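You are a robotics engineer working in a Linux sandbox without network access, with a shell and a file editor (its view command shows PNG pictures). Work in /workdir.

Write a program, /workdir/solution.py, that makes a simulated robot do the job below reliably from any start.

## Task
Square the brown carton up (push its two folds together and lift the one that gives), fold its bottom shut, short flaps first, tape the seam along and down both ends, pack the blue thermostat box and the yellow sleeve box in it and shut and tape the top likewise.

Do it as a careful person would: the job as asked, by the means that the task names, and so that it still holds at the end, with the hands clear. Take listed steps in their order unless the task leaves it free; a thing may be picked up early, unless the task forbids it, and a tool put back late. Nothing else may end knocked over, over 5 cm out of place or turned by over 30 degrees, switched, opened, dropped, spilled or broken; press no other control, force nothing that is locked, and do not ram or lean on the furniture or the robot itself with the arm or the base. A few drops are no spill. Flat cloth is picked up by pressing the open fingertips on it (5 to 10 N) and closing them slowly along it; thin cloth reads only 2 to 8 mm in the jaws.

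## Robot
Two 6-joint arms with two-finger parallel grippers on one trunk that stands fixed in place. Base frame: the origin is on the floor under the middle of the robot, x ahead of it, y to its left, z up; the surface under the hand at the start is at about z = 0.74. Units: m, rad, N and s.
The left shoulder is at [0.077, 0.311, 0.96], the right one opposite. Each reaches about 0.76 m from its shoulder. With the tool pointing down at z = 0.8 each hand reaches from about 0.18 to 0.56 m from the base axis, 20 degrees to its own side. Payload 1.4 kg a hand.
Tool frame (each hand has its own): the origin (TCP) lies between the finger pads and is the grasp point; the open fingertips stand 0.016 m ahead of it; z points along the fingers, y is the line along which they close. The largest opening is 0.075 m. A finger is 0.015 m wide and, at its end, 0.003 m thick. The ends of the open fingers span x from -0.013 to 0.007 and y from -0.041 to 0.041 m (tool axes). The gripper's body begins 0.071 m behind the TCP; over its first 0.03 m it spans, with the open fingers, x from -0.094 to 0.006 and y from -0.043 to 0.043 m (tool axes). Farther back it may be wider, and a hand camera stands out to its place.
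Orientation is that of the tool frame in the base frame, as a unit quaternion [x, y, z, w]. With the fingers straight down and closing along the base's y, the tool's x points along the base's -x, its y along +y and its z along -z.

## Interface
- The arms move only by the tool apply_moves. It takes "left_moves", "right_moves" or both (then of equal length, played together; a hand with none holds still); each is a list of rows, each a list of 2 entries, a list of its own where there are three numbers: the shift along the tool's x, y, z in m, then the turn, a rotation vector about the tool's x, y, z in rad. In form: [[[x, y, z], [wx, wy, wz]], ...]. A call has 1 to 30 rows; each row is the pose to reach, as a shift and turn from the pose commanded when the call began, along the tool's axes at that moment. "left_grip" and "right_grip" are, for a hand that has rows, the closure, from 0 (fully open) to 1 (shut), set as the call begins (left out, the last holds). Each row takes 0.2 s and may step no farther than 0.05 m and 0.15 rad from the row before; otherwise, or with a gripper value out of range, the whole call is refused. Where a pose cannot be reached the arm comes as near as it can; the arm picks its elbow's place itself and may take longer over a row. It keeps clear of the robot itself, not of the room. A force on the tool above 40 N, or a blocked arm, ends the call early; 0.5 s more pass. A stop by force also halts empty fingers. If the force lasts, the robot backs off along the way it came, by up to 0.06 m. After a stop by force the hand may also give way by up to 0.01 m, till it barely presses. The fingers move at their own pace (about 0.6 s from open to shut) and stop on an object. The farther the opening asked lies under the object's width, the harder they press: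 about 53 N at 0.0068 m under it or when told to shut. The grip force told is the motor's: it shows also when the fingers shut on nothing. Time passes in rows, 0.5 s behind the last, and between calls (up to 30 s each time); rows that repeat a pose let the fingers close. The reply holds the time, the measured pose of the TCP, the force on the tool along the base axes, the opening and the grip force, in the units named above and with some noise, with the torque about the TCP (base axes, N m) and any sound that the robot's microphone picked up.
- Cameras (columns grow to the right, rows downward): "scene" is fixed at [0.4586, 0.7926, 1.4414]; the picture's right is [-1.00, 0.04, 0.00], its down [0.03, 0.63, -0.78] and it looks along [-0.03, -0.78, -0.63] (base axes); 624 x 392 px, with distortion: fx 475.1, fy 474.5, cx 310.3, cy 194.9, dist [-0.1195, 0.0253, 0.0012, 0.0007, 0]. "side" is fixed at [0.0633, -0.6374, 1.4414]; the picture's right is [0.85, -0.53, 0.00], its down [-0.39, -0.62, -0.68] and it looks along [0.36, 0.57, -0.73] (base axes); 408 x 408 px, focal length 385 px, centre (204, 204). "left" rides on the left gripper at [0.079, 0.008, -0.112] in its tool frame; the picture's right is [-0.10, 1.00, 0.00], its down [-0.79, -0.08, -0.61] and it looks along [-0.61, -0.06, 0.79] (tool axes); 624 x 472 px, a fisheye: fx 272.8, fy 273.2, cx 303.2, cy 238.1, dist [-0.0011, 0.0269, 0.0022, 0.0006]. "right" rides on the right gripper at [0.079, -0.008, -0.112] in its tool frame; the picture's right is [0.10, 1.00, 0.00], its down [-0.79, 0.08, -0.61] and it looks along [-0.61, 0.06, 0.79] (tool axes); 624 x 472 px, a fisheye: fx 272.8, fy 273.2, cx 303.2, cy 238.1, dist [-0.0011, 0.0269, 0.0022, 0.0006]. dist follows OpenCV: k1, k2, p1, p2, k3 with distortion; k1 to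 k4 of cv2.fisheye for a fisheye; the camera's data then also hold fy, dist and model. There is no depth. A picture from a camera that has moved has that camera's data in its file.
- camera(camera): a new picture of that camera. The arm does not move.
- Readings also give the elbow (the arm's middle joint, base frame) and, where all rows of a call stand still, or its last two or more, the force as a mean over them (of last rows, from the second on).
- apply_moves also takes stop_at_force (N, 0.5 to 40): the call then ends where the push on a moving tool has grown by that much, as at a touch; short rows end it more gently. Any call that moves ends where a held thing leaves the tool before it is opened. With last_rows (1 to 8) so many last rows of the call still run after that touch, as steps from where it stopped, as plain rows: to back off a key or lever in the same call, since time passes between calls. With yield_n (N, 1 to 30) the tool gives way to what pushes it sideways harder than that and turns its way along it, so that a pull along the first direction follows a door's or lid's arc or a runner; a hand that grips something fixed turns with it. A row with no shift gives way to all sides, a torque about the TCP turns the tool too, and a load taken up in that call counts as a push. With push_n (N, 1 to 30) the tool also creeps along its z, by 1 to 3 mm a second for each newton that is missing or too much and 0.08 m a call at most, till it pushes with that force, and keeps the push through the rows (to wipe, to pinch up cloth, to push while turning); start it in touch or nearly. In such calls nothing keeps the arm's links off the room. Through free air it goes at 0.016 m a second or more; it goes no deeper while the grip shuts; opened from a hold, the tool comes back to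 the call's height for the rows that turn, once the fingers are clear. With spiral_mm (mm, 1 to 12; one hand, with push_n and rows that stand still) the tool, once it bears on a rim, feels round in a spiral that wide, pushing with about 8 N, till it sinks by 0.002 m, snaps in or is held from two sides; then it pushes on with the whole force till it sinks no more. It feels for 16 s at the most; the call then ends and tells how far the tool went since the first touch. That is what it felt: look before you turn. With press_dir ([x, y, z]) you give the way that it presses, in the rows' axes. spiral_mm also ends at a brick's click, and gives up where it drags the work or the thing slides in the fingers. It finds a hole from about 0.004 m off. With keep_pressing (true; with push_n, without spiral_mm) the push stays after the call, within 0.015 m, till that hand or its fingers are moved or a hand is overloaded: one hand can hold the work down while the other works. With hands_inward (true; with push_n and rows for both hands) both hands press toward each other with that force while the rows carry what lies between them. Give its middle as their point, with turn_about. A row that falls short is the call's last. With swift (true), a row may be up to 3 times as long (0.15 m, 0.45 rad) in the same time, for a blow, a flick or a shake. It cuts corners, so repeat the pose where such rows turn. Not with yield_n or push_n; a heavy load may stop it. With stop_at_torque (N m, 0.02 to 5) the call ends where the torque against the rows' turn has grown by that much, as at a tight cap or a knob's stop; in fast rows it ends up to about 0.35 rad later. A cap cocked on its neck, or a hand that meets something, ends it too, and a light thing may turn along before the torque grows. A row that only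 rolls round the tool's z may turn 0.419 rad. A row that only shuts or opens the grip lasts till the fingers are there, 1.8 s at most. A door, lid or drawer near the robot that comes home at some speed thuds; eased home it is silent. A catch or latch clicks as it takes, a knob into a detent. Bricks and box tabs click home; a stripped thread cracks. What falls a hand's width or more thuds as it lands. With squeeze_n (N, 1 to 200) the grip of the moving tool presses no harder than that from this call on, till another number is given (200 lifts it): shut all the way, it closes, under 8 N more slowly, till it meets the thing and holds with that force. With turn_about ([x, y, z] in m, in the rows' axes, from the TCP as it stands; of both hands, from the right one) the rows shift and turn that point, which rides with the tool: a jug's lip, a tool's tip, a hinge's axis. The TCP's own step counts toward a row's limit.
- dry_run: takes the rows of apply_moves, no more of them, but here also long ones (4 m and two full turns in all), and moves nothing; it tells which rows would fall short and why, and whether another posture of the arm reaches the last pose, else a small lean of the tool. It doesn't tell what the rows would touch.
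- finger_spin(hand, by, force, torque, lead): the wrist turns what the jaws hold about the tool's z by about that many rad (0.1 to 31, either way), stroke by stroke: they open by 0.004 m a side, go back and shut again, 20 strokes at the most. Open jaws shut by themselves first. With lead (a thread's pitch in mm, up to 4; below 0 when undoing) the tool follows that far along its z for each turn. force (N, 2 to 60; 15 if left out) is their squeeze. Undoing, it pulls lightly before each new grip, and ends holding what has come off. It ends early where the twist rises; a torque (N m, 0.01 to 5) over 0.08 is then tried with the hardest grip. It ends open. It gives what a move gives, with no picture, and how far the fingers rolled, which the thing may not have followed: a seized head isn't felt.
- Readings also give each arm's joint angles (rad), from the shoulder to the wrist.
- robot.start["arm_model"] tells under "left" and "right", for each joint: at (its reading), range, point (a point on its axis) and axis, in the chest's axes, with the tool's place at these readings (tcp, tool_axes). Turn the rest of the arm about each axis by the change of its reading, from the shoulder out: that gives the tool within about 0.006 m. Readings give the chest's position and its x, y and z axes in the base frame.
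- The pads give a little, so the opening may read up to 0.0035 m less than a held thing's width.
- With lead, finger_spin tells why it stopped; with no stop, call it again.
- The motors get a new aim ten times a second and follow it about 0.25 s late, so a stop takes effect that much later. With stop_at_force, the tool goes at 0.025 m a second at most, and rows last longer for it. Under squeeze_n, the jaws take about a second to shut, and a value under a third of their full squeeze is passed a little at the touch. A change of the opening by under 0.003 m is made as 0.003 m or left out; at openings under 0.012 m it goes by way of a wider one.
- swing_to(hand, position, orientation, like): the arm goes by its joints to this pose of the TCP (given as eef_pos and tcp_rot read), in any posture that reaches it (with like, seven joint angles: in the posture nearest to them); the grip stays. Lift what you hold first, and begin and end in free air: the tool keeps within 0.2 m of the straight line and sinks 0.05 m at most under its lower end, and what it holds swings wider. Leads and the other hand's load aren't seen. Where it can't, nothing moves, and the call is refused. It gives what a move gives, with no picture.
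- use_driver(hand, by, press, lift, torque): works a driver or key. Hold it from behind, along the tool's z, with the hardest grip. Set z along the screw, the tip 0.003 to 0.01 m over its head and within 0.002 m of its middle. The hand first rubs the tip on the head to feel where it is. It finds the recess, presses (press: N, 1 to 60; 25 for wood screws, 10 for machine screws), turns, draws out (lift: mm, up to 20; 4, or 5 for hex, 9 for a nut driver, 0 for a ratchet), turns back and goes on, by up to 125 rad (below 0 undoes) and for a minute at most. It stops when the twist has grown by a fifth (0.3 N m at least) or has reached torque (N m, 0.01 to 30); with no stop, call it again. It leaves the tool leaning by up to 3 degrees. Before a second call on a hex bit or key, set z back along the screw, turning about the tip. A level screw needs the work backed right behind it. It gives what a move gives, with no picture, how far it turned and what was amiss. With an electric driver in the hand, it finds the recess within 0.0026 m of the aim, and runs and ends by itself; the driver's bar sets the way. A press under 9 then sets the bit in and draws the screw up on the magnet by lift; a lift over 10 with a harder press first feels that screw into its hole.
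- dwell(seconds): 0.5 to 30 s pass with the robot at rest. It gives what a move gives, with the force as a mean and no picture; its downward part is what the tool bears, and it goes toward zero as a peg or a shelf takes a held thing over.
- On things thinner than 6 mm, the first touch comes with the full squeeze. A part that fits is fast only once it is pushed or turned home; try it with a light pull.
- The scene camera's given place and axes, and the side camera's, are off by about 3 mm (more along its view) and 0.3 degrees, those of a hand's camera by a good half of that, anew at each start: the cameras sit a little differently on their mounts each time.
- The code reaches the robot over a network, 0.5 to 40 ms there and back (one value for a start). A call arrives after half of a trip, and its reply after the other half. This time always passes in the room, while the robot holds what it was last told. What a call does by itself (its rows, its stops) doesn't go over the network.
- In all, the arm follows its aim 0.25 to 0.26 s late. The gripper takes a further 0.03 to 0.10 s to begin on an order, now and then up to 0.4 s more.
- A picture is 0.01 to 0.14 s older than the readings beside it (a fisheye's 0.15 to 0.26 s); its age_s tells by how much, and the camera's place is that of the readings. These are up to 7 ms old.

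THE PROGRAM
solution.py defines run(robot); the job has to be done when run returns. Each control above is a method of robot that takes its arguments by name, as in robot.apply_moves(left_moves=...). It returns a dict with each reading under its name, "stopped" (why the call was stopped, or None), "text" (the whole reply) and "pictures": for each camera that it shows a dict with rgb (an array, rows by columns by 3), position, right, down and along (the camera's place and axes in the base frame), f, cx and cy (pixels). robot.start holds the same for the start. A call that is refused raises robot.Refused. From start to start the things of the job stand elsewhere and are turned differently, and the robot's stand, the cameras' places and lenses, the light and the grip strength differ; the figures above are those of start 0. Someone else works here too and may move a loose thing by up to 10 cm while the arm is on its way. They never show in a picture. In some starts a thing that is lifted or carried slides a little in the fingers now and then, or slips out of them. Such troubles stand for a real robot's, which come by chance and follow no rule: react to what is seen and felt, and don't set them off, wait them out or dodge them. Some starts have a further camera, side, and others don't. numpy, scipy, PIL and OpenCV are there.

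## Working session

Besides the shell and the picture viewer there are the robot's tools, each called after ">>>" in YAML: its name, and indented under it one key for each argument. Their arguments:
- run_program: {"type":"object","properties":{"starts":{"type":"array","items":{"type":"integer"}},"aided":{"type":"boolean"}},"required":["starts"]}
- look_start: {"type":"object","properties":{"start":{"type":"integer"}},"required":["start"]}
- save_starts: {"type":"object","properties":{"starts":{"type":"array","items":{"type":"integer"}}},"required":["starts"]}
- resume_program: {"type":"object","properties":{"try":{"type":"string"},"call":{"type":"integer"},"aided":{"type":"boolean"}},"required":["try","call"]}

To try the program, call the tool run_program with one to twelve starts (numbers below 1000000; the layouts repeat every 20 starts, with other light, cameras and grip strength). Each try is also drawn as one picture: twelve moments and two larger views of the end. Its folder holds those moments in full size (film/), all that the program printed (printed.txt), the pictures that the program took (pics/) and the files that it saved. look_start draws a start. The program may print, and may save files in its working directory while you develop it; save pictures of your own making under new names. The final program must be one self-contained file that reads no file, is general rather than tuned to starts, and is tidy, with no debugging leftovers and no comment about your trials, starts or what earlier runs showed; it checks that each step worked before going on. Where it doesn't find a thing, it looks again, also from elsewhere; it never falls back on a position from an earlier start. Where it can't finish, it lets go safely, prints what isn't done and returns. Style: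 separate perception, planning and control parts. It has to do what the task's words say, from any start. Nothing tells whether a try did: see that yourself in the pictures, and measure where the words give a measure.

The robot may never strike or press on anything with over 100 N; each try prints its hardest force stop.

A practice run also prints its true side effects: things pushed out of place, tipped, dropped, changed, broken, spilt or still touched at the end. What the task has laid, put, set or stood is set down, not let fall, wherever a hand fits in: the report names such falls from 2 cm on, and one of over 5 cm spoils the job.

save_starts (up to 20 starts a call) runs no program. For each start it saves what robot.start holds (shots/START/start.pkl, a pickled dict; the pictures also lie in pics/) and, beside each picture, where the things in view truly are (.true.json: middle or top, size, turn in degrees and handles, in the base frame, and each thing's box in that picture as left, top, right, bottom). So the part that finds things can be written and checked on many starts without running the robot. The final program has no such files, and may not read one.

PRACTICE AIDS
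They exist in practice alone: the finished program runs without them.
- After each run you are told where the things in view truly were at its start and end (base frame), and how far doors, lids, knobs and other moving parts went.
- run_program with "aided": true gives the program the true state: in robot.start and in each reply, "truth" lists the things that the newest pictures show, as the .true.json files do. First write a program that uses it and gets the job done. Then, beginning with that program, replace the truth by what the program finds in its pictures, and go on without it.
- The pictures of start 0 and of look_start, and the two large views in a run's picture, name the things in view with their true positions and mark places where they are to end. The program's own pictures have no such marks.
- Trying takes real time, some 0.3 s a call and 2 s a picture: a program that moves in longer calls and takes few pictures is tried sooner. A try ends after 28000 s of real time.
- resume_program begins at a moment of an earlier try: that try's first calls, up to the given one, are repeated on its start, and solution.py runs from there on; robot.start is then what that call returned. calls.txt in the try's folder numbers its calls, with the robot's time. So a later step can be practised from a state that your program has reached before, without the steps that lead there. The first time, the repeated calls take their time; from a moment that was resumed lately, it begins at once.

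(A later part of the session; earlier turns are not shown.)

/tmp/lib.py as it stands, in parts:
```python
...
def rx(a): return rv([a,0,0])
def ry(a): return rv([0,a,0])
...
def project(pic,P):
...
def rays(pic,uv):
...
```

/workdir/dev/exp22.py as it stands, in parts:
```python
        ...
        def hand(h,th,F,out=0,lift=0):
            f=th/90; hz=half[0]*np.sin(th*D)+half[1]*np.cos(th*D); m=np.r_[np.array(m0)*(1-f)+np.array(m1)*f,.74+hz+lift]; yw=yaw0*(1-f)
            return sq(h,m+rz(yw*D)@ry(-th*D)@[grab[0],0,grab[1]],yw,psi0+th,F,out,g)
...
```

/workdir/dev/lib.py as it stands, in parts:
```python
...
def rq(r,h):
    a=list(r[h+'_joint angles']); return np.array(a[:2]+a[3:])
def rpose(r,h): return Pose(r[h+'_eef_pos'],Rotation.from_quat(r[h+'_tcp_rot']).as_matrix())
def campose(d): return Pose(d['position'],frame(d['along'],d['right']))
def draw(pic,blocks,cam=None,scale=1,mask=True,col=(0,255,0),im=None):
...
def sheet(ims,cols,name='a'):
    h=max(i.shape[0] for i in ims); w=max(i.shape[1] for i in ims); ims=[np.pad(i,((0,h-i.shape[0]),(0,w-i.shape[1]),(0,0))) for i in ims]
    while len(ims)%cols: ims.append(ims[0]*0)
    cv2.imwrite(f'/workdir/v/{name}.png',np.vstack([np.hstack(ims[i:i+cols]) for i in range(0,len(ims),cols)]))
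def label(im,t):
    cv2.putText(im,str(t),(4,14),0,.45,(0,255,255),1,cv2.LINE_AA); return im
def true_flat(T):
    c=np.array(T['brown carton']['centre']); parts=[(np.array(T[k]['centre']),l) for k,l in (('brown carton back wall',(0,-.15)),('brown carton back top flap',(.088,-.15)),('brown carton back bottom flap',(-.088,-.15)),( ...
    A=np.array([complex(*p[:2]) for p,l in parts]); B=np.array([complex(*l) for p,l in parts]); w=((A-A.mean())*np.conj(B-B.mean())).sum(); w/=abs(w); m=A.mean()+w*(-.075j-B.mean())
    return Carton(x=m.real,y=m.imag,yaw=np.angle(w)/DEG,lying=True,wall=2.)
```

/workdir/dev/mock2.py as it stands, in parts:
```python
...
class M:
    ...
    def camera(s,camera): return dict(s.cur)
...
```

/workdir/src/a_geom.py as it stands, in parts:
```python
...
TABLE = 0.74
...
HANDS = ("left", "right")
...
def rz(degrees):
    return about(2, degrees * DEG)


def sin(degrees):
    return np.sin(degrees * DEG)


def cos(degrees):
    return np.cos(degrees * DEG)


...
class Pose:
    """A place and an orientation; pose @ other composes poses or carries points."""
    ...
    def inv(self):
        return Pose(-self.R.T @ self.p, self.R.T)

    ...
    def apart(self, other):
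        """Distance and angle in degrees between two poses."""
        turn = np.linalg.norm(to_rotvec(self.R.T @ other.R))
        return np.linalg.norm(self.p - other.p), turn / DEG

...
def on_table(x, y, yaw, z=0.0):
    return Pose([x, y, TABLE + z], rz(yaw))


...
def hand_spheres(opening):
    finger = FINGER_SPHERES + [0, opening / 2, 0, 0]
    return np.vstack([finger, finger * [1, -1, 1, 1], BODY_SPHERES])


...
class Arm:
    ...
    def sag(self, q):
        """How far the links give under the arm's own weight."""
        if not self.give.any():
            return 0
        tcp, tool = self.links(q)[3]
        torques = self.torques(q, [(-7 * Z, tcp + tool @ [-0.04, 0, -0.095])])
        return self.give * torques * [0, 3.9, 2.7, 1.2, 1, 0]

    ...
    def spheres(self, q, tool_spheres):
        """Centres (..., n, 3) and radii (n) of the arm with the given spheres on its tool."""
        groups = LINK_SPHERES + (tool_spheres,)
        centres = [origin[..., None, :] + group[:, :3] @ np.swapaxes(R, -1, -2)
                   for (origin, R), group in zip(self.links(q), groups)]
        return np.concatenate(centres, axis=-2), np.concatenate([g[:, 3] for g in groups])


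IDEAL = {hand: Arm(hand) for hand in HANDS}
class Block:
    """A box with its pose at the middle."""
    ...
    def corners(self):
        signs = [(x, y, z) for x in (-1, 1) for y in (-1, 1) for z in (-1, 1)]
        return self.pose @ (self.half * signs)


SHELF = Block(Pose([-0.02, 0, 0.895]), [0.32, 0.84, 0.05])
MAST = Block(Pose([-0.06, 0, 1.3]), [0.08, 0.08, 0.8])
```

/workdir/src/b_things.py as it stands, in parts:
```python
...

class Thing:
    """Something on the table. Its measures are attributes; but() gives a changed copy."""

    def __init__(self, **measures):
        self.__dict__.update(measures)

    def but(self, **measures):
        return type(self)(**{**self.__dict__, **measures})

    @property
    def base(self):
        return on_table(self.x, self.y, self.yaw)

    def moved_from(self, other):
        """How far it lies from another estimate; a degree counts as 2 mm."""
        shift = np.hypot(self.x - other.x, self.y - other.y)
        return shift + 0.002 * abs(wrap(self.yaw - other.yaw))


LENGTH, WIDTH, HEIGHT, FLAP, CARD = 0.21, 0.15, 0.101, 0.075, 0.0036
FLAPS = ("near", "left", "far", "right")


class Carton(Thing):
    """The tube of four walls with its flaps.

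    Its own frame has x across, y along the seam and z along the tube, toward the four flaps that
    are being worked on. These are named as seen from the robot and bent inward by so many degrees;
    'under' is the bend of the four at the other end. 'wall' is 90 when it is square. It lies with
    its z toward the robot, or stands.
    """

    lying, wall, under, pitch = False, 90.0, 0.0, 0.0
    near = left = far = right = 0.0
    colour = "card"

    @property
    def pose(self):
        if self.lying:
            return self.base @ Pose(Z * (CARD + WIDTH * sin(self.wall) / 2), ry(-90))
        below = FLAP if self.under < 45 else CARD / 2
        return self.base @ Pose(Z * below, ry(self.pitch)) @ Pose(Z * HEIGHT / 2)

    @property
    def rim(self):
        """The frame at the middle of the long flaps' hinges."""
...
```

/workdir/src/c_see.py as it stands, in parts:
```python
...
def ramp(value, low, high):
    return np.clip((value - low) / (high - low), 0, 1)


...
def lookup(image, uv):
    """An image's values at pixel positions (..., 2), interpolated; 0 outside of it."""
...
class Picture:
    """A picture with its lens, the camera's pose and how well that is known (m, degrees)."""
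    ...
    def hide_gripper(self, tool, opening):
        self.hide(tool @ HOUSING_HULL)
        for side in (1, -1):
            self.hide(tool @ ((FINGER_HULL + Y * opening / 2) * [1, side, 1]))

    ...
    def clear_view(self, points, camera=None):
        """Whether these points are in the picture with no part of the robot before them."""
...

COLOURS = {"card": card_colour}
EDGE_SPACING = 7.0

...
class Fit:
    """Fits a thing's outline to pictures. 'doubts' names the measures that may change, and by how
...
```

View /workdir/v/a.png

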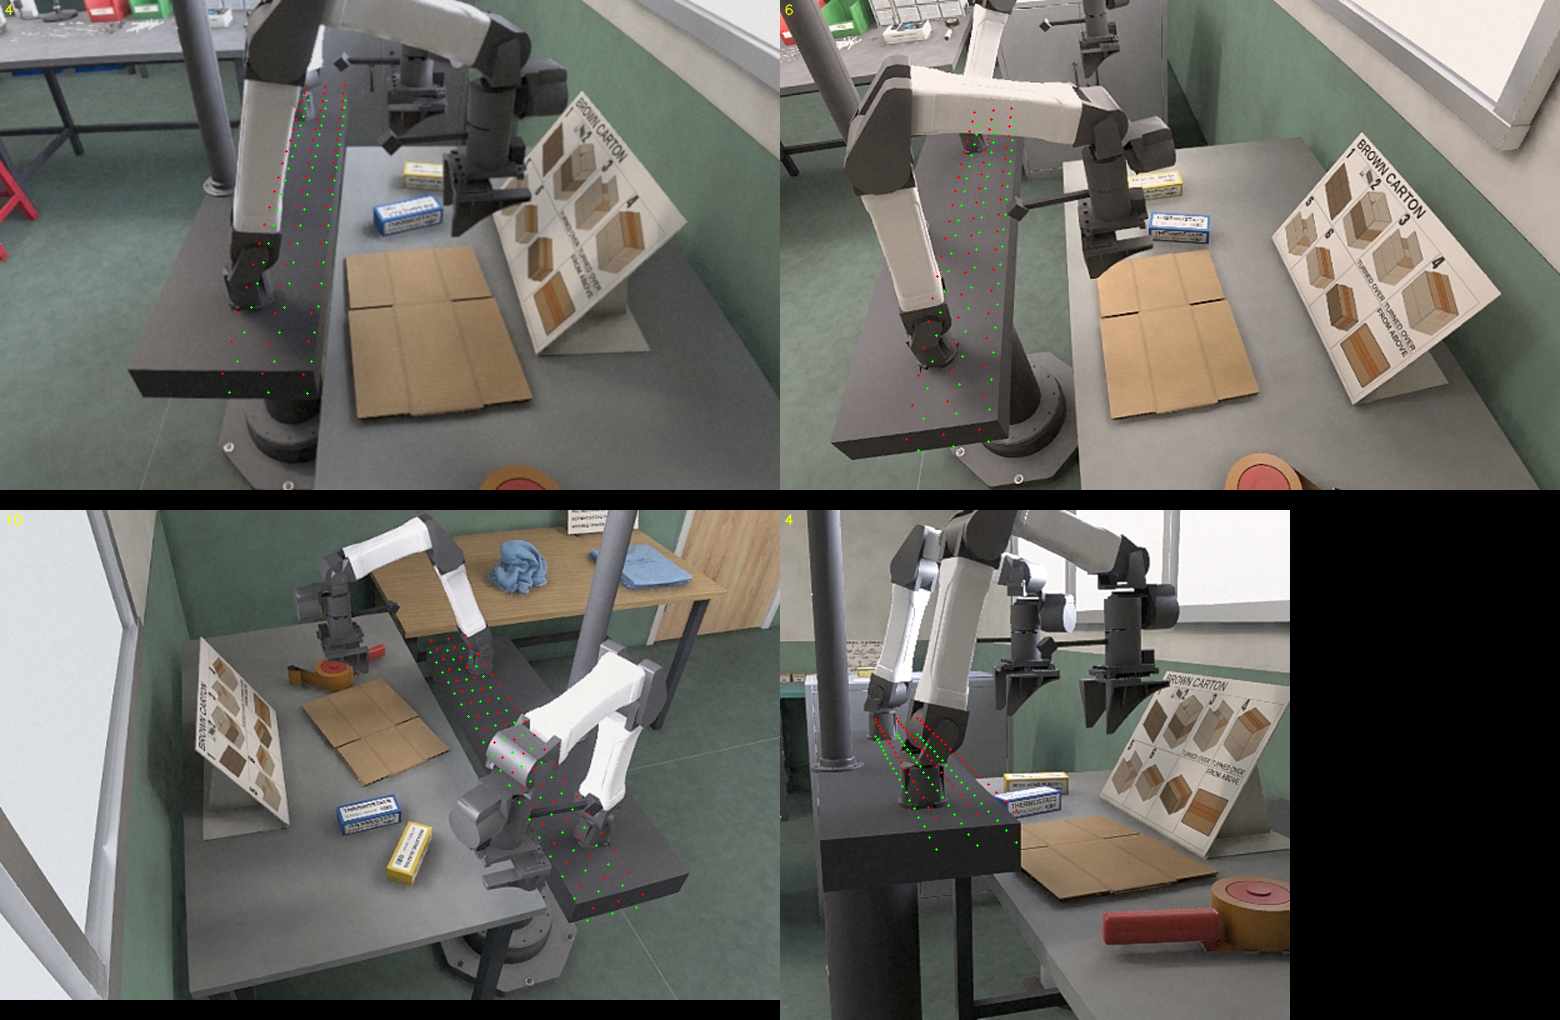

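```bash
cd /workdir; cat > /tmp/s.py <<'E'
exec(open('/workdir/dev/lib.py').read())
def pic(s,c):
    d=pickle.load(open(f'/workdir/shots/{s}/start.pkl','rb'))['pictures'][c]; return Picture(d,campose(d),(0,0))
P=[pic(4,'scene'),pic(6,'scene'),pic(4,'side')]
def tri(obs):
    A=np.zeros((3,3)); b=np.zeros(3)
    for p,uv in obs:
        r=p.rays((np.array(uv)+.5)/1.25-.5); M=np.eye(3)-np.outer(r,r); A+=M; b+=M@p.camera.p
    return np.linalg.solve(A,b)
for uvs in (((320,375),(230,425),(241,312)),((129,370),(52,442),(41,330)),((143,397),(67,459),(43,381))):
    print(tri(zip(P,uvs)))
print('mast',tri([(P[0],(217,186)),(P[2],(57,253))]))
E
python3 /tmp/s.py
```

```text
[ 0.1714 -0.4327  0.8528]
[-0.0789 -0.4288  0.8552]
[-0.0822 -0.4295  0.7945]
mast [-0.0548 -0.0315  0.875 ]
```

```bash
cd /workdir; python3 - <<'E'
s=open('src/a_geom.py').read()
s=s.replace("SHELF = Block(Pose([-0.02, 0, 0.895]), [0.32, 0.84, 0.05])","SHELF = Block(Pose([0.045, 0, 0.825]), [0.254, 0.864, 0.062])")
s=s.replace("MAST = Block(Pose([-0.06, 0, 1.3]), [0.08, 0.08, 0.8])","MAST = Block(Pose([-0.06, 0, 1.3]), [0.07, 0.07, 0.9])")
s=s.replace("[0, 3.9, 2.7, 1.2, 1, 0]","[0, 3.9, 1.7, 1.5, 1, 0]")
open('src/a_geom.py','w').write(s)
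E
cat > /tmp/s.py <<'E'
exec(open('/workdir/dev/lib.py').read())
ims=[]
for s in range(12):
    d=pickle.load(open(f'/workdir/shots/{s}/start.pkl','rb'))['pictures']['scene']
    p=Picture(d,campose(d),(0,0)); im=draw(p,None,scale=.7)
    for B in (SHELF,MAST):
        c=B.corners()
        for i in range(8):
            for j in (1,2,4):
                if i&j==0:
                    for u in p.project(np.linspace(c[i],c[i|j],14)): cv2.circle(im,tuple(((u+.5)*.7).round().astype(int)),1,(0,255,0),-1)
    ims.append(label(im,s))
sheet(ims,3)
E
python3 /tmp/s.py
```

```text
(no output)
```

View /workdir/v/a.png

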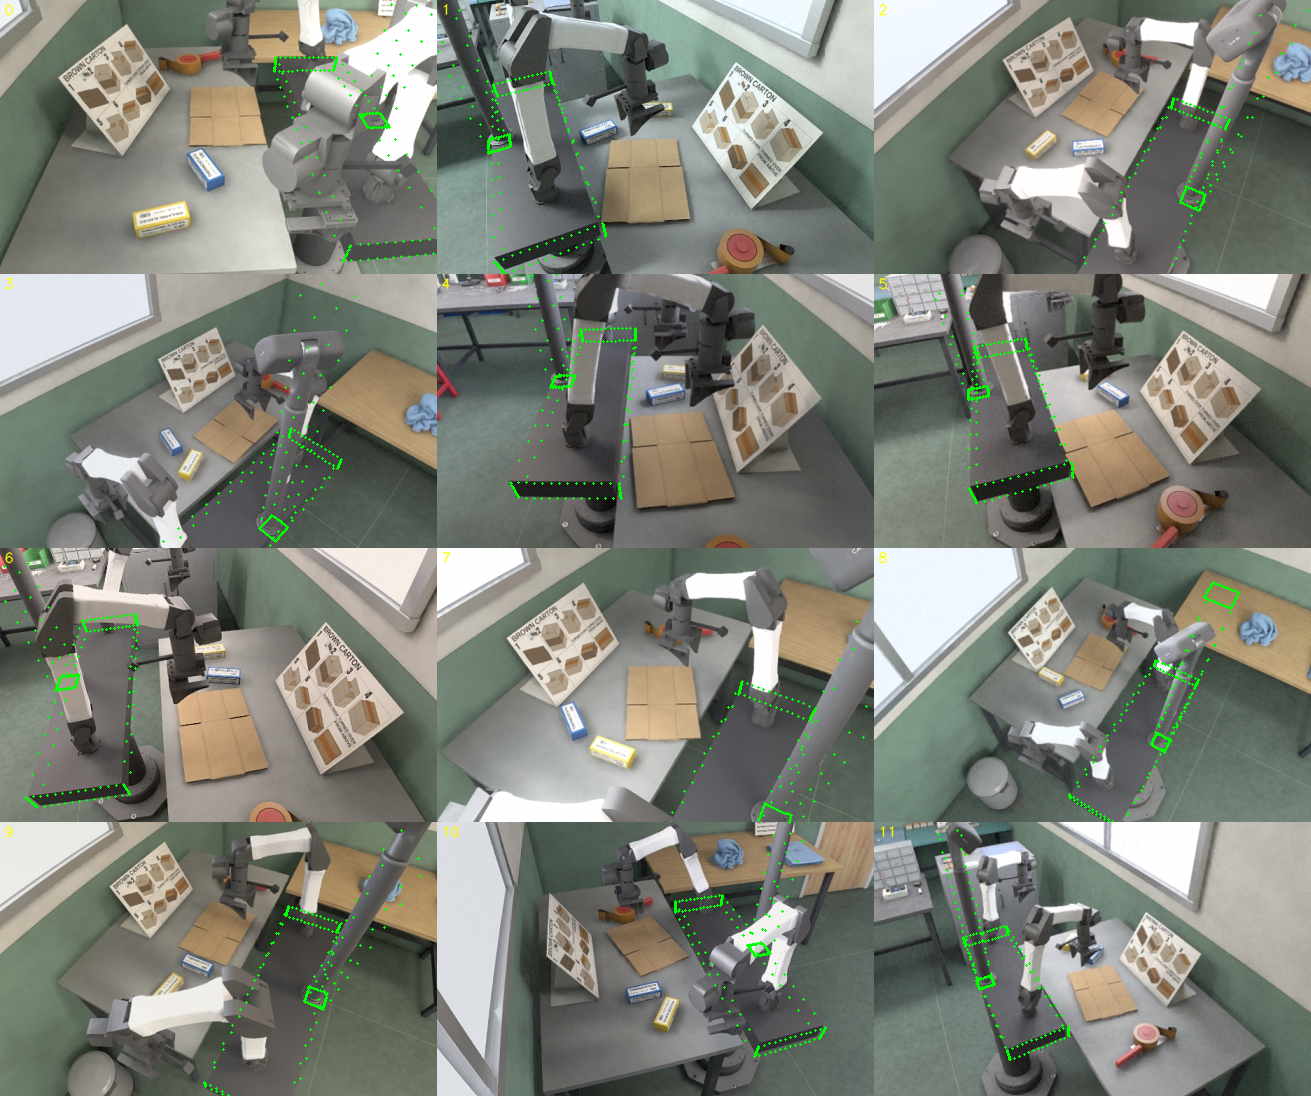

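```bash
cd /workdir; cat >> dev/lib.py <<'E'
def shot(s):
    r=pickle.load(open(f'/workdir/shots/{s}/start.pkl','rb')); T={t['name']:t for f in glob.glob(f'/workdir/shots/{s}/pics/*.true.json') for t in json.load(open(f))['things']}
    return r,T
E
cat > /tmp/s.py <<'E'
exec(open('/workdir/dev/lib.py').read())
ims=[]
for s,c in ((4,'scene'),(4,'side'),(0,'scene'),(7,'scene'),(6,'scene'),(9,'scene')):
    r,T=shot(s); d=r['pictures'][c]; p=Picture(d,campose(d),(0,0)); t=T['leaflet']
    B=on_table(*t['centre'][:2],t['yaw']+90)@Pose([-.0965,0,0],ry(28))
    v,u=np.mgrid[.33:-.03:-.001,.24:-.24:-.001]; pts=B@np.stack([0*u,u,v],-1); uv=p.project(pts).astype(np.float32)
    im=cv2.remap(np.asarray(d['rgb'])[:,:,::-1],uv,None,cv2.INTER_LINEAR); cv2.rectangle(im,(30,30),(450,330),(0,255,0),1); ims.append(label(im,s))
sheet(ims,3)
F=pickle.load(open('/workdir/dev/camfits.pkl','rb')); print(len(F),F[0].keys())
E
python3 /tmp/s.py
```

```text
Traceback (most recent call last):
  File "/tmp/s.py", line 4, in <module>
    r,T=shot(s); d=r['pictures'][c]; p=Picture(d,campose(d),(0,0)); t=T['leaflet']
                                                                      ~^^^^^^^^^^^
KeyError: 'leaflet'
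```

View /workdir/v/a.png

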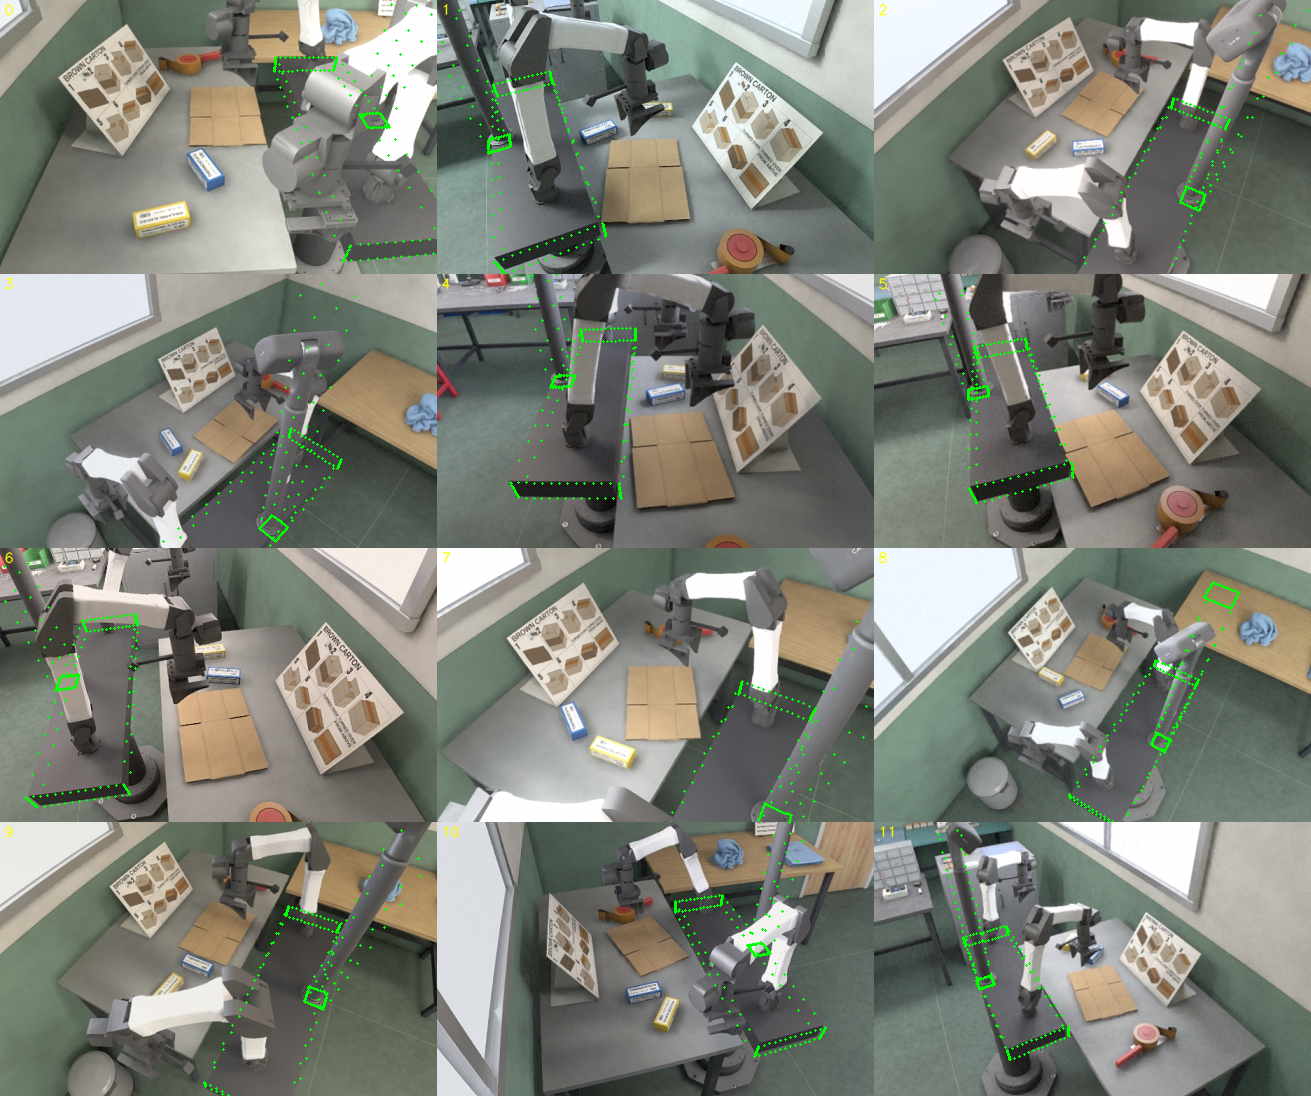

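```bash
cd /workdir; cat > dev/py <<'E'
#!/bin/bash
# dev/py : runs stdin as a script with lib loaded; removes the old picture first
rm -f /workdir/v/a.png; ( echo "exec(open('/workdir/dev/lib.py').read())"; cat ) > /tmp/s.py; python3 /tmp/s.py "$@"
E
chmod +x dev/py
dev/py <<'E'
ims=[]
print([s for s in range(20) if 'leaflet' not in shot(s)[1]])
for s,c in ((4,'scene'),(4,'side'),(0,'scene'),(7,'scene'),(6,'scene'),(9,'scene'),(1,'scene'),(2,'scene'),(5,'scene')):
    r,T=shot(s)
    if 'leaflet' not in T or len(ims)==6: continue
    d=r['pictures'][c]; p=Picture(d,campose(d),(0,0)); t=T['leaflet']
    B=on_table(*t['centre'][:2],t['yaw']+90)@Pose([-.0965,0,0],ry(28))
    v,u=np.mgrid[.33:-.03:-.001,.24:-.24:-.001]; pts=B@np.stack([0*u,u,v],-1); uv=p.project(pts).astype(np.float32)
    im=cv2.remap(np.asarray(d['rgb'])[:,:,::-1],uv,None,cv2.INTER_LINEAR); cv2.rectangle(im,(30,30),(450,330),(0,255,0),1); ims.append(label(im,s))
sheet(ims,3)
F=pickle.load(open('/workdir/dev/camfits.pkl','rb')); print(len(F),F[0].keys())
E
```

```text
[0, 2, 3, 5, 6, 7, 8, 9, 14, 16, 17, 19]
216 dict_keys(['s', 'hand', 'q', 'cmd', 'tool', 'given', 'cam', 'info', 'match', 'seen'])
```

View /workdir/v/a.png

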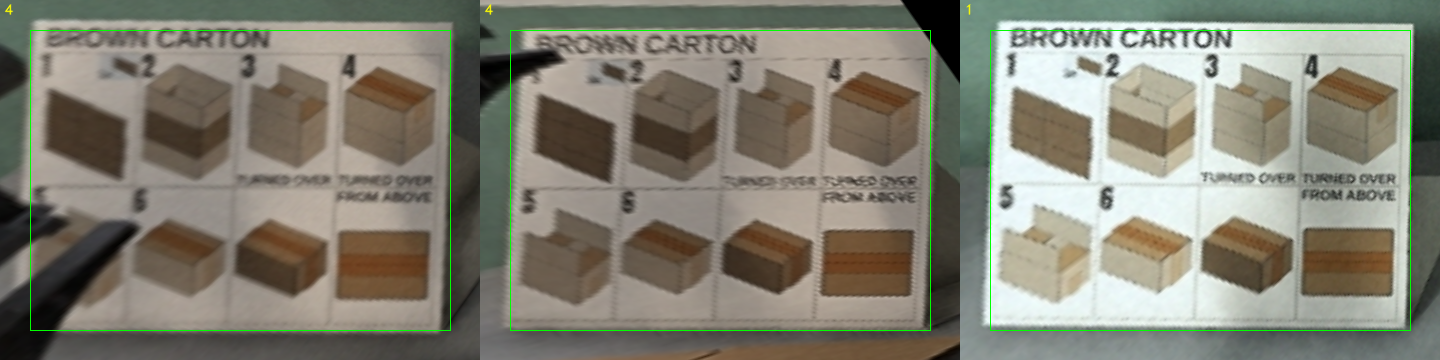

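```bash
cd /workdir; R=runs/041_start19; ls $R/*.png | sed 's/.*\///; s/.png//' | tr '\n' ' '; dev/py <<'E'
ims=[]
fs=sorted(glob.glob('/workdir/runs/041_start19/p*_right_*.pkl'))
for f in fs:
    d=pickle.load(open(f,'rb')); T={t['name']:t for t in d['truth']}
    if 'red tape gun' in T: print(f[-16:],T['red tape gun'])
E
```

```text
film p01_scene_ p02_left_ p03_right_ p04_scene_ p05_scene_ p06_scene_ p07_scene_ p08_scene_ p09_left_ p100_scene_ p101_side_ p102_right_ p10_right_ p11_scene_ p12_scene_ p13_scene_ p14_scene_ p15_right_ p16_scene_ p17_side_ p18_left_ p19_side_ p20_left_ p21_side_ p22_side_ p23_side_ p24_side_ p25_side_ p26_left_ p27_right_ p28_side_ p29_side_ p30_side_ p31_right_ p32_side_ p33_right_ p34_side_ p35_side_ p36_side_ p37_side_ p38_left_ p39_right_ p40_side_ p41_side_ p42_side_ p43_side_ p44_left_ p45_right_ p46_side_ p47_side_ p48_right_ p49_side_ p50_side_ p51_left_ p52_side_ p53_side_ p54_right_ p55_right_ p56_right_ p57_left_ p58_scene_ p59_scene_ p60_scene_ p61_side_ p62_side_ p63_side_ p64_side_ p65_left_ p66_scene_ p67_side_ p68_scene_ p69_side_ p70_scene_ p71_scene_ p72_left_ p73_scene_wall p74_scene_up p75_scene_down p76_scene_top p77_left_ p78_scene_keep p79_left_ p80_scene_end p81_left_ p82_scene_round p83_side_ p84_scene_wall p85_scene_down p86_side_ p87_scene_cut p88_right_ p89_left_ p90_scene_ p91_left_ p92_right_ p93_scene_ p94_scene_ p95_scene_ p96_scene_ p97_scene_ p98_scene_ p99_scene_ 9/p03_right_.pkl {'name': 'red tape gun', 'centre': [0.515, -0.572, 0.769], 'size': [0.307, 0.125, 0.058], 'yaw': 17.0, 'tilt': 0, 'foot_top_z': [0.74, 0.798], 'handles': [[0.431, -0.616, 0.769]]}
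9/p15_right_.pkl {'name': 'red tape gun', 'centre': [0.515, -0.572, 0.769], 'size': [0.307, 0.125, 0.058], 'yaw': 17.0, 'tilt': 0, 'foot_top_z': [0.74, 0.798], 'handles': [[0.431, -0.616, 0.769]]}
9/p27_right_.pkl {'name': 'red tape gun', 'centre': [0.515, -0.572, 0.769], 'size': [0.307, 0.125, 0.058], 'yaw': 17.0, 'tilt': 0, 'foot_top_z': [0.74, 0.798], 'handles': [[0.431, -0.616, 0.769]]}
9/p31_right_.pkl {'name': 'red tape gun', 'centre': [0.515, -0.572, 0.769], 'size': [0.307, 0.125, 0.058], 'yaw': 17.0, 'tilt': 0, 'foot_top_z': [0.74, 0.798], 'handles': [[0.431, -0.616, 0.769]]}
9/p33_right_.pkl {'name': 'red tape gun', 'centre': [0.515, -0.572, 0.769], 'size': [0.307, 0.125, 0.058], 'yaw': 17.0, 'tilt': 0, 'foot_top_z': [0.74, 0.798], 'handles': [[0.431, -0.616, 0.769]]}
9/p54_right_.pkl {'name': 'red tape gun', 'centre': [0.353, -0.563, 0.769], 'size': [0.307, 0.125, 0.058], 'yaw': 32.0, 'tilt': 0, 'foot_top_z': [0.74, 0.798], 'handles': [[0.282, -0.627, 0.769]]}
9/p55_right_.pkl {'name': 'red tape gun', 'centre': [0.353, -0.563, 0.769], 'size': [0.307, 0.125, 0.058], 'yaw': 32.0, 'tilt': 0, 'foot_top_z': [0.74, 0.798], 'handles': [[0.282, -0.627, 0.769]]}
9/p56_right_.pkl {'name': 'red tape gun', 'centre': [0.339, -0.556, 0.964], 'size': [0.307, 0.125, 0.058], 'yaw': 34.0, 'tilt': 4, 'foot_top_z': [0.931, 0.998], 'handles': [[0.271, -0.623, 0.963]]}
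9/p88_right_.pkl {'name': 'red tape gun', 'centre': [0.34, -0.553, 0.769], 'size': [0.307, 0.125, 0.058], 'yaw': 33.0, 'tilt': 0, 'foot_top_z': [0.74, 0.798], 'handles': [[0.27, -0.618, 0.769]]}
```

```bash
cd /workdir; dev/py <<'E'
ims=[]
for n in ('p54_right_','p56_right_','p72_left_','p81_left_','p88_right_','p91_left_'):
    d=pickle.load(open(f'/workdir/runs/041_start19/{n}.pkl','rb')); p=Picture(d['pic'],campose(d['pic']),(0,0)); ims.append(label(draw(p,None,scale=.85,mask=False),n))
sheet(ims,3)
E
```

```text
(no output)
```

View /workdir/v/a.png

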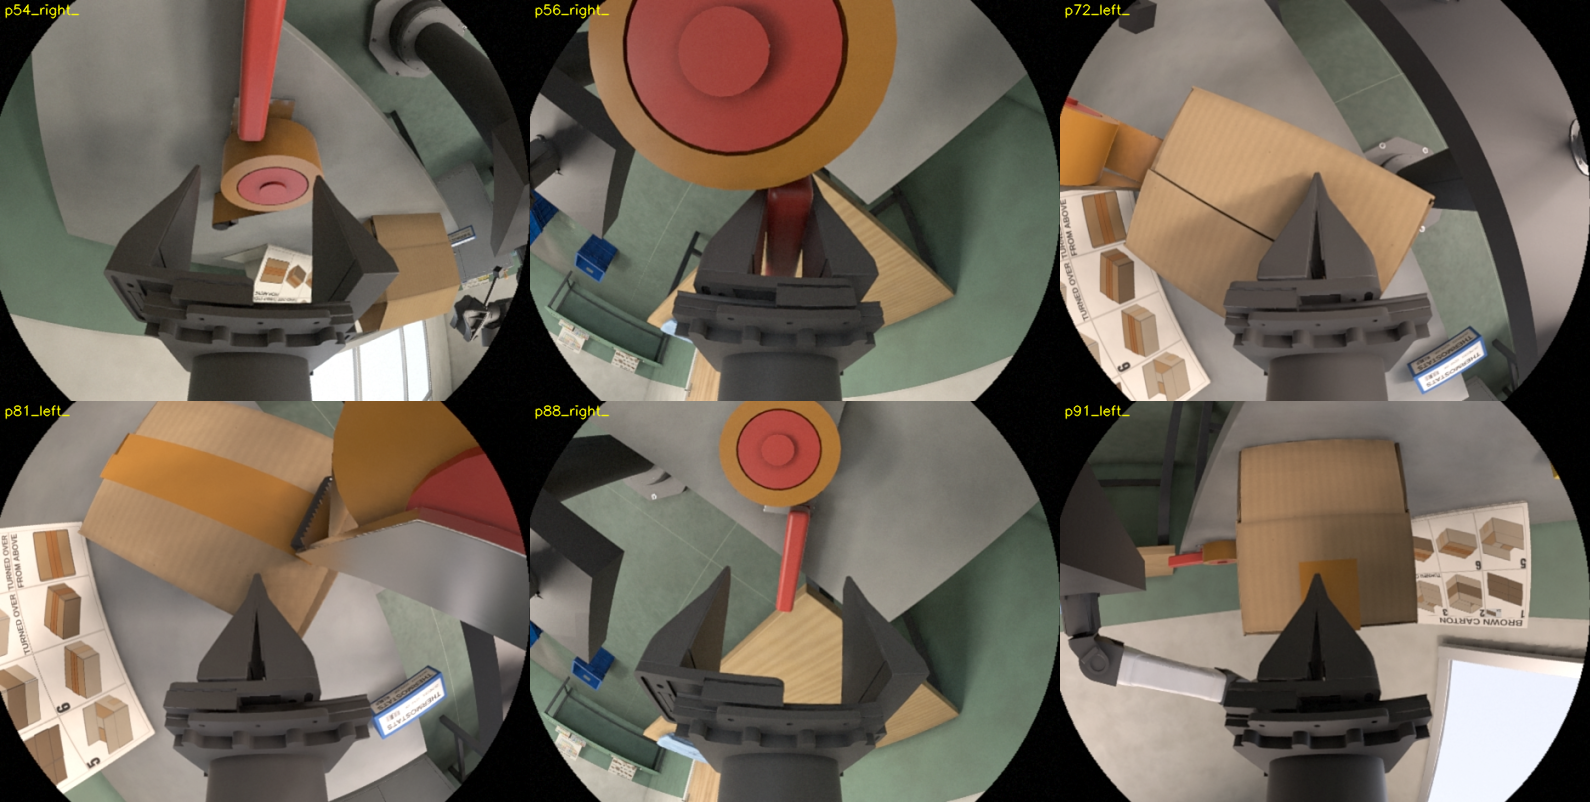

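```bash
cd /workdir; dev/py <<'E'
import collections
S=collections.defaultdict(list)
def add(k,p,pts):
    ok=p.clear_view(pts)
    if ok.sum()<len(pts)*.7: return
    uv=p.project(pts[ok]); S[k].append([np.median(lookup(m.astype(np.float32),uv)) for m in (p.warm,p.green,p.light)])
A={};
for s in range(20):
    r,T=shot(s)
    sp=[IDEAL[h].spheres(rq(r,h),hand_spheres(.075)) for h in HANDS]; sp=(np.vstack([a for a,b in sp]),np.concatenate([b for a,b in sp]))
    for c in ('scene','side'):
        if c not in r['pictures']: continue
        d=r['pictures'][c]; p=Picture(d,campose(d),(0,0),sp)
        if 'red tape gun' in T:
            t=T['red tape gun']; G=Pose(t['centre'],rz(t['yaw'])); a=np.arange(0,360,30)
            add('hub',p,G@np.c_[.035+.02*cos(a),.009+.02*sin(a),0*a+.027]); add('roll',p,G@np.c_[.035+.046*cos(a),.009+.046*sin(a),0*a+.025]); add('handle',p,G@np.linspace([-.14,-.017,.005],[-.06,-.017,.005],9))
        if 'brown carton' in T:
            add('card',p,true_flat(T).base@np.random.default_rng(0).uniform([-.1,-.15,.008],[.1,.15,.008],(30,3)))
        for n in ('blue thermostat box','yellow sleeve box'):
            if n in T:
                t=T[n]; B=Block(Pose(t['centre'],rz(t['yaw'])),t['size']); rr,cc=np.indices(p.warm.shape); uv=p.project(B.corners()); lo=uv.min(0).astype(int); hi=uv.max(0).astype(int)
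                if lo.min()<0 or not p.clear_view(B.corners()).all(): continue
                w,g,l=(m[lo[1]:hi[1],lo[0]:hi[0]].ravel() for m in (p.warm,p.green,p.light)); o=np.argsort(w if 'blue' in n else -w)[:len(w)//6]
                S[n[:4]].append([np.median(w[o]),np.median(g[o]),np.median(l[o])])
for k,v in S.items():
    v=np.array(v); print(k,len(v),'warm',np.percentile(v[:,0],[0,10,50,90,100]).round(2),'green',np.percentile(v[:,1],[0,10,50,90,100]).round(2),'light',np.percentile(v[:,2],[0,50,100]).round())
for n,pts in (('p54_right_',dict(hub=(270,175),roll=(230,185),rollside=(290,135),handle=(260,60),card=(410,260),blue=(462,231))),('p81_left_',dict(tape=(170,480-401),card=(200,430-401),card2=(200,560-401),blue=(437,685-401))),('p91_left_',dict(tape=(1345-1060,575-401),card=(1270-1060,580-401)))):
    d=pickle.load(open(f'/workdir/runs/041_start19/{n}.pkl','rb')); p=Picture(d['pic'],campose(d['pic']),(0,0))
    print(n,{k:(round(float(p.warm[int(v/.85),int(u/.85)]),2),round(float(p.green[int(v/.85),int(u/.85)]),2)) for k,(u,v) in pts.items()})
E
```

```text
card 38 warm [0.46 0.48 0.5  0.54 0.56] green [0.03 0.04 0.05 0.05 0.06] light [112. 166. 213.]
blue 17 warm [-0.9  -0.85 -0.7  -0.49 -0.4 ] green [-0.04 -0.04 -0.03 -0.02 -0.01] light [ 77. 145. 205.]
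yell 14 warm [0.38 0.48 0.61 0.94 0.98] green [0.13 0.15 0.24 0.32 0.36] light [109. 185. 241.]
hub 8 warm [0.45 0.58 0.98 1.12 1.14] green [-0.45 -0.45 -0.42 -0.3  -0.27] light [109. 146. 179.]
roll 8 warm [0.43 0.59 0.87 1.02 1.07] green [-0.03  0.    0.05  0.1   0.11] light [118. 147. 173.]
handle 7 warm [0.8  0.82 0.9  1.2  1.24] green [-0.51 -0.5  -0.42 -0.36 -0.35] light [133. 177. 194.]
p54_right_ {'hub': (0.61, -0.35), 'roll': (0.8, 0.05), 'rollside': (1.18, 0.14), 'handle': (1.07, -0.5), 'card': (0.53, 0.05), 'blue': (-0.08, -0.01)}
p81_left_ {'tape': (1.23, 0.2), 'card': (0.49, 0.06), 'card2': (0.45, 0.04), 'blue': (-0.02, -0.0)}
p91_left_ {'tape': (1.21, 0.21), 'card': (0.52, 0.04)}
```

```bash
cd /workdir; python3 - <<'E'
s=open('src/b_things.py').read()
old=s[s.index("class Thing:"):s.index("LENGTH, WIDTH")]
new='''class Thing:
    """Something on the table or, with the tool's pose as its origin, in a hand.

    Its measures are attributes; but() gives a changed copy. blocks() are the parts that have its
    colour, solids() all that an arm could run into.
    """

    origin = Pose(Z * TABLE)
    x = y = z = yaw = pitch = roll = 0.0

    def __init__(self, **measures):
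        self.__dict__.update(measures)

    def but(self, **measures):
        return type(self)(**{**self.__dict__, **measures})

    @property
    def base(self):
        turn = rz(self.yaw) @ ry(self.pitch) @ rx(self.roll)
        return self.origin @ Pose([self.x, self.y, self.z], turn)

    def at(self, pose):
        """A copy with its base at this pose."""
        local = self.origin.inv() @ pose
        angles = Rotation.from_matrix(local.R).as_euler("ZYX", degrees=True)
        return self.but(**dict(zip(("x", "y", "z", "yaw", "pitch", "roll"), [*local.p, *angles])))

    def moved_from(self, other):
        """How far it lies from another estimate; a degree counts as 2 mm."""
        distance, angle = self.base.apart(other.base)
        return distance + 0.002 * angle

    def solids(self):
        return self.blocks()

    def probes(self):
        """Points in its base frame, and whether they show its colour (1) or not (-1)."""
        blocks = self.blocks()
        areas = np.array([np.sort(block.half)[1:].prod() for block in blocks])
        rng = np.random.default_rng(0)
        points = [block.pose @ (block.half * 0.95 * np.sin(rng.uniform(-1.6, 1.6, (count, 3))))
                  for block, count in zip(blocks, np.ceil(70 * areas / areas.sum()).astype(int))]
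        points = self.base.inv() @ np.vstack(points)
        return points, np.ones(len(points))


BOX_SIZE = np.array([0.135, 0.054, 0.04])


class Box(Thing):
    """One of the boxes to pack, with x along it."""

    def blocks(self):
        return [Block(self.base @ Pose(Z * BOX_SIZE[2] / 2), BOX_SIZE)]


HANDLE = np.array([-0.093, -0.017, 0.029])
ROLL = np.array([0.035, 0.009, 0.029])
ROLLER = np.array([0.1415, -0.05, 0.029])


class Gun(Thing):
    """The tape gun, on its side, with x from the handle to the nose. It is known by its red."""

    name, colour = "tape gun", "red"
    hr,hz,hw,hh,hl,hx,hy,rx_,ry_,hzz=.037,.026,.022,.022,.1205,0,0,0,0,0

    def blocks(self):
        base = self.base
        hub = [Block(base @ Pose(ROLL + [self.rx_,self.ry_,self.hz], rz(turn)), [2*self.hr*.987, 2*self.hr*.987*np.tan(np.pi/16), 0.002])
               for turn in np.arange(0, 180, 22.5)]
        return [Block(base @ Pose(HANDLE+[self.hx,self.hy,self.hzz]), [self.hl, self.hw, self.hh])] + hub

    def solids(self):
        base = self.base
        return [Block(base @ Pose(HANDLE), [0.122, 0.024, 0.024]),
                Block(base @ Pose(ROLL), [0.107, 0.107, 0.058]),
                Block(base @ Pose([0.11, -0.032, 0.029]), [0.088, 0.062, 0.058])]


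class Leaflet(Thing):
    """The instruction board, leaning back from its foot. It is known by its brown drawings."""

    name, colour = "leaflet", "card"
    DRAWINGS = ((0.152, 0.195, 0.07, 0.05), (0.05, 0.195, 0.08, 0.03), (-0.15, 0.242, 0.06, 0.025),
                (0.057, 0.087, 0.06, 0.02), (-0.043, 0.075, 0.075, 0.05),
                (-0.145, 0.067, 0.085, 0.062))
    BLANKS = [(0, y, z) for y in np.linspace(-0.19, 0.19, 9) for z in (0.015, 0.14, 0.285)]

    @property
    def board(self):
        return self.base @ Pose(R=ry(28))

    def blocks(self):
        return [Block(self.board @ Pose([0, y, z]), [0.001, width, height])
                for y, z, width, height in self.DRAWINGS]

    def solids(self):
        return [Block(self.board @ Pose([0.01, 0, 0.152]), [0.024, 0.42, 0.304]),
                Block(self.base @ Pose([0.135, 0, 0.07]), [0.12, 0.42, 0.14])]

    def probes(self):
        points, signs = super().probes()
        blanks = self.base.inv() @ self.board @ self.BLANKS
        return np.vstack([points, blanks]), np.concatenate([signs, -np.ones(len(blanks))])


'''
s=s.replace(old,new)
s=s.replace("lying, wall, under, pitch = False, 90.0, 0.0, 0.0","lying, wall, under, sway = False, 90.0, 0.0, 0.0").replace("Pose(Z * below, ry(self.pitch))","Pose(Z * below, ry(self.sway))").replace('    colour = "card"\n\n    @property\n    def pose','    name, colour = "carton", "card"\n\n    @property\n    def pose')
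open('src/b_things.py','w').write(s)
s=open('src/c_see.py').read()
old=s[s.index("COLOURS = {"):s.index("EDGE_SPACING")]
new='''def red_colour(p):
    return ramp(-p.green, 0.1, 0.26) * ramp(p.warm, 0.15, 0.3)


def tape_colour(p):
    return ramp(p.warm, 0.66, 0.86) * ramp(p.green, 0.0, 0.07)


def filled(colour):
    """A colour map with the white labels inside its patches filled in."""
    mask = cv2.dilate((colour > 0.5).astype(np.uint8), np.ones((3, 3)))
    hulls = np.zeros_like(mask)
    for contour in cv2.findContours(mask, cv2.RETR_EXTERNAL, cv2.CHAIN_APPROX_SIMPLE)[0]:
        cv2.fillConvexPoly(hulls, cv2.convexHull(contour), 1)
    return np.maximum(colour, cv2.erode(hulls, np.ones((3, 3))))


def blue_colour(p):
    return filled(ramp(-p.warm, 0.18, 0.45) * ramp(np.abs(p.green), 0.25, 0.15) * (p.light > 30))


def yellow_colour(p):
    return filled(ramp(p.warm, 0.18, 0.45) * ramp(p.green / np.maximum(p.warm, 0.3), 0.2, 0.27))


COLOURS = {"card": card_colour, "red": red_colour, "tape": tape_colour, "blue": blue_colour,
           "yellow": yellow_colour}
'''
s=s.replace(old,new)
open('src/c_see.py','w').write(s)
E
cat >> dev/lib.py <<'E'
def old_pic(f,doubt=(.006,3.)):
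    d=pickle.load(open(f,'rb')); T={t['name']:t for t in d['truth']}; r=d['last']; nm=f.split('/')[-1].split('_')[1]
    sp=[IDEAL[h].spheres(rq(r,h),hand_spheres(r[h+'_gripper_width'])) for h in HANDS if h!=nm]; sp=(np.vstack([a for a,b in sp]),np.concatenate([b for a,b in sp]))
    p=Picture(d['pic'],campose(d['pic']),doubt if nm in HANDS else (.003,.3),sp)
    if nm in HANDS: p.hide_gripper(rpose(r,nm),r[nm+'_gripper_width'])
    return p,T,r
E
dev/py <<'E'
P=[old_pic(f'/workdir/runs/041_start19/{n}.pkl') for n in ('p54_right_','p55_right_')]
t=P[0][1]['red tape gun']; g=Gun(x=t['centre'][0],y=t['centre'][1],yaw=t['yaw'])
P=[p for p,_,_ in P]
f=Fit(g,dict(hr=.005,hz=.005,hw=.003,hh=.008,hl=.004,hx=.003,hy=.002,hzz=.004),P,(30,20,12,6,4,4)); print(f.match,f.seen,{k:(round(getattr(f.thing,k),4),round(e,4)) for k,e in f.errors.items()})
ims=[draw(p,f.thing.blocks(),c,1.2) for p,c in zip(P,f.cameras)]
sheet(ims,2)
E
```

```text
0.9556962025316456 158 {'hr': (np.float64(0.037), np.float64(0.005)), 'hz': (np.float64(0.0267), np.float64(0.0029)), 'hw': (np.float64(0.022), np.float64(0.003)), 'hh': (np.float64(0.022), np.float64(0.008)), 'hl': (np.float64(0.1205), np.float64(0.004)), 'hx': (np.float64(0.0052), np.float64(0.0016)), 'hy': (np.float64(-0.0001), np.float64(0.001)), 'hzz': (np.float64(0.004), np.float64(0.0027))}
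```

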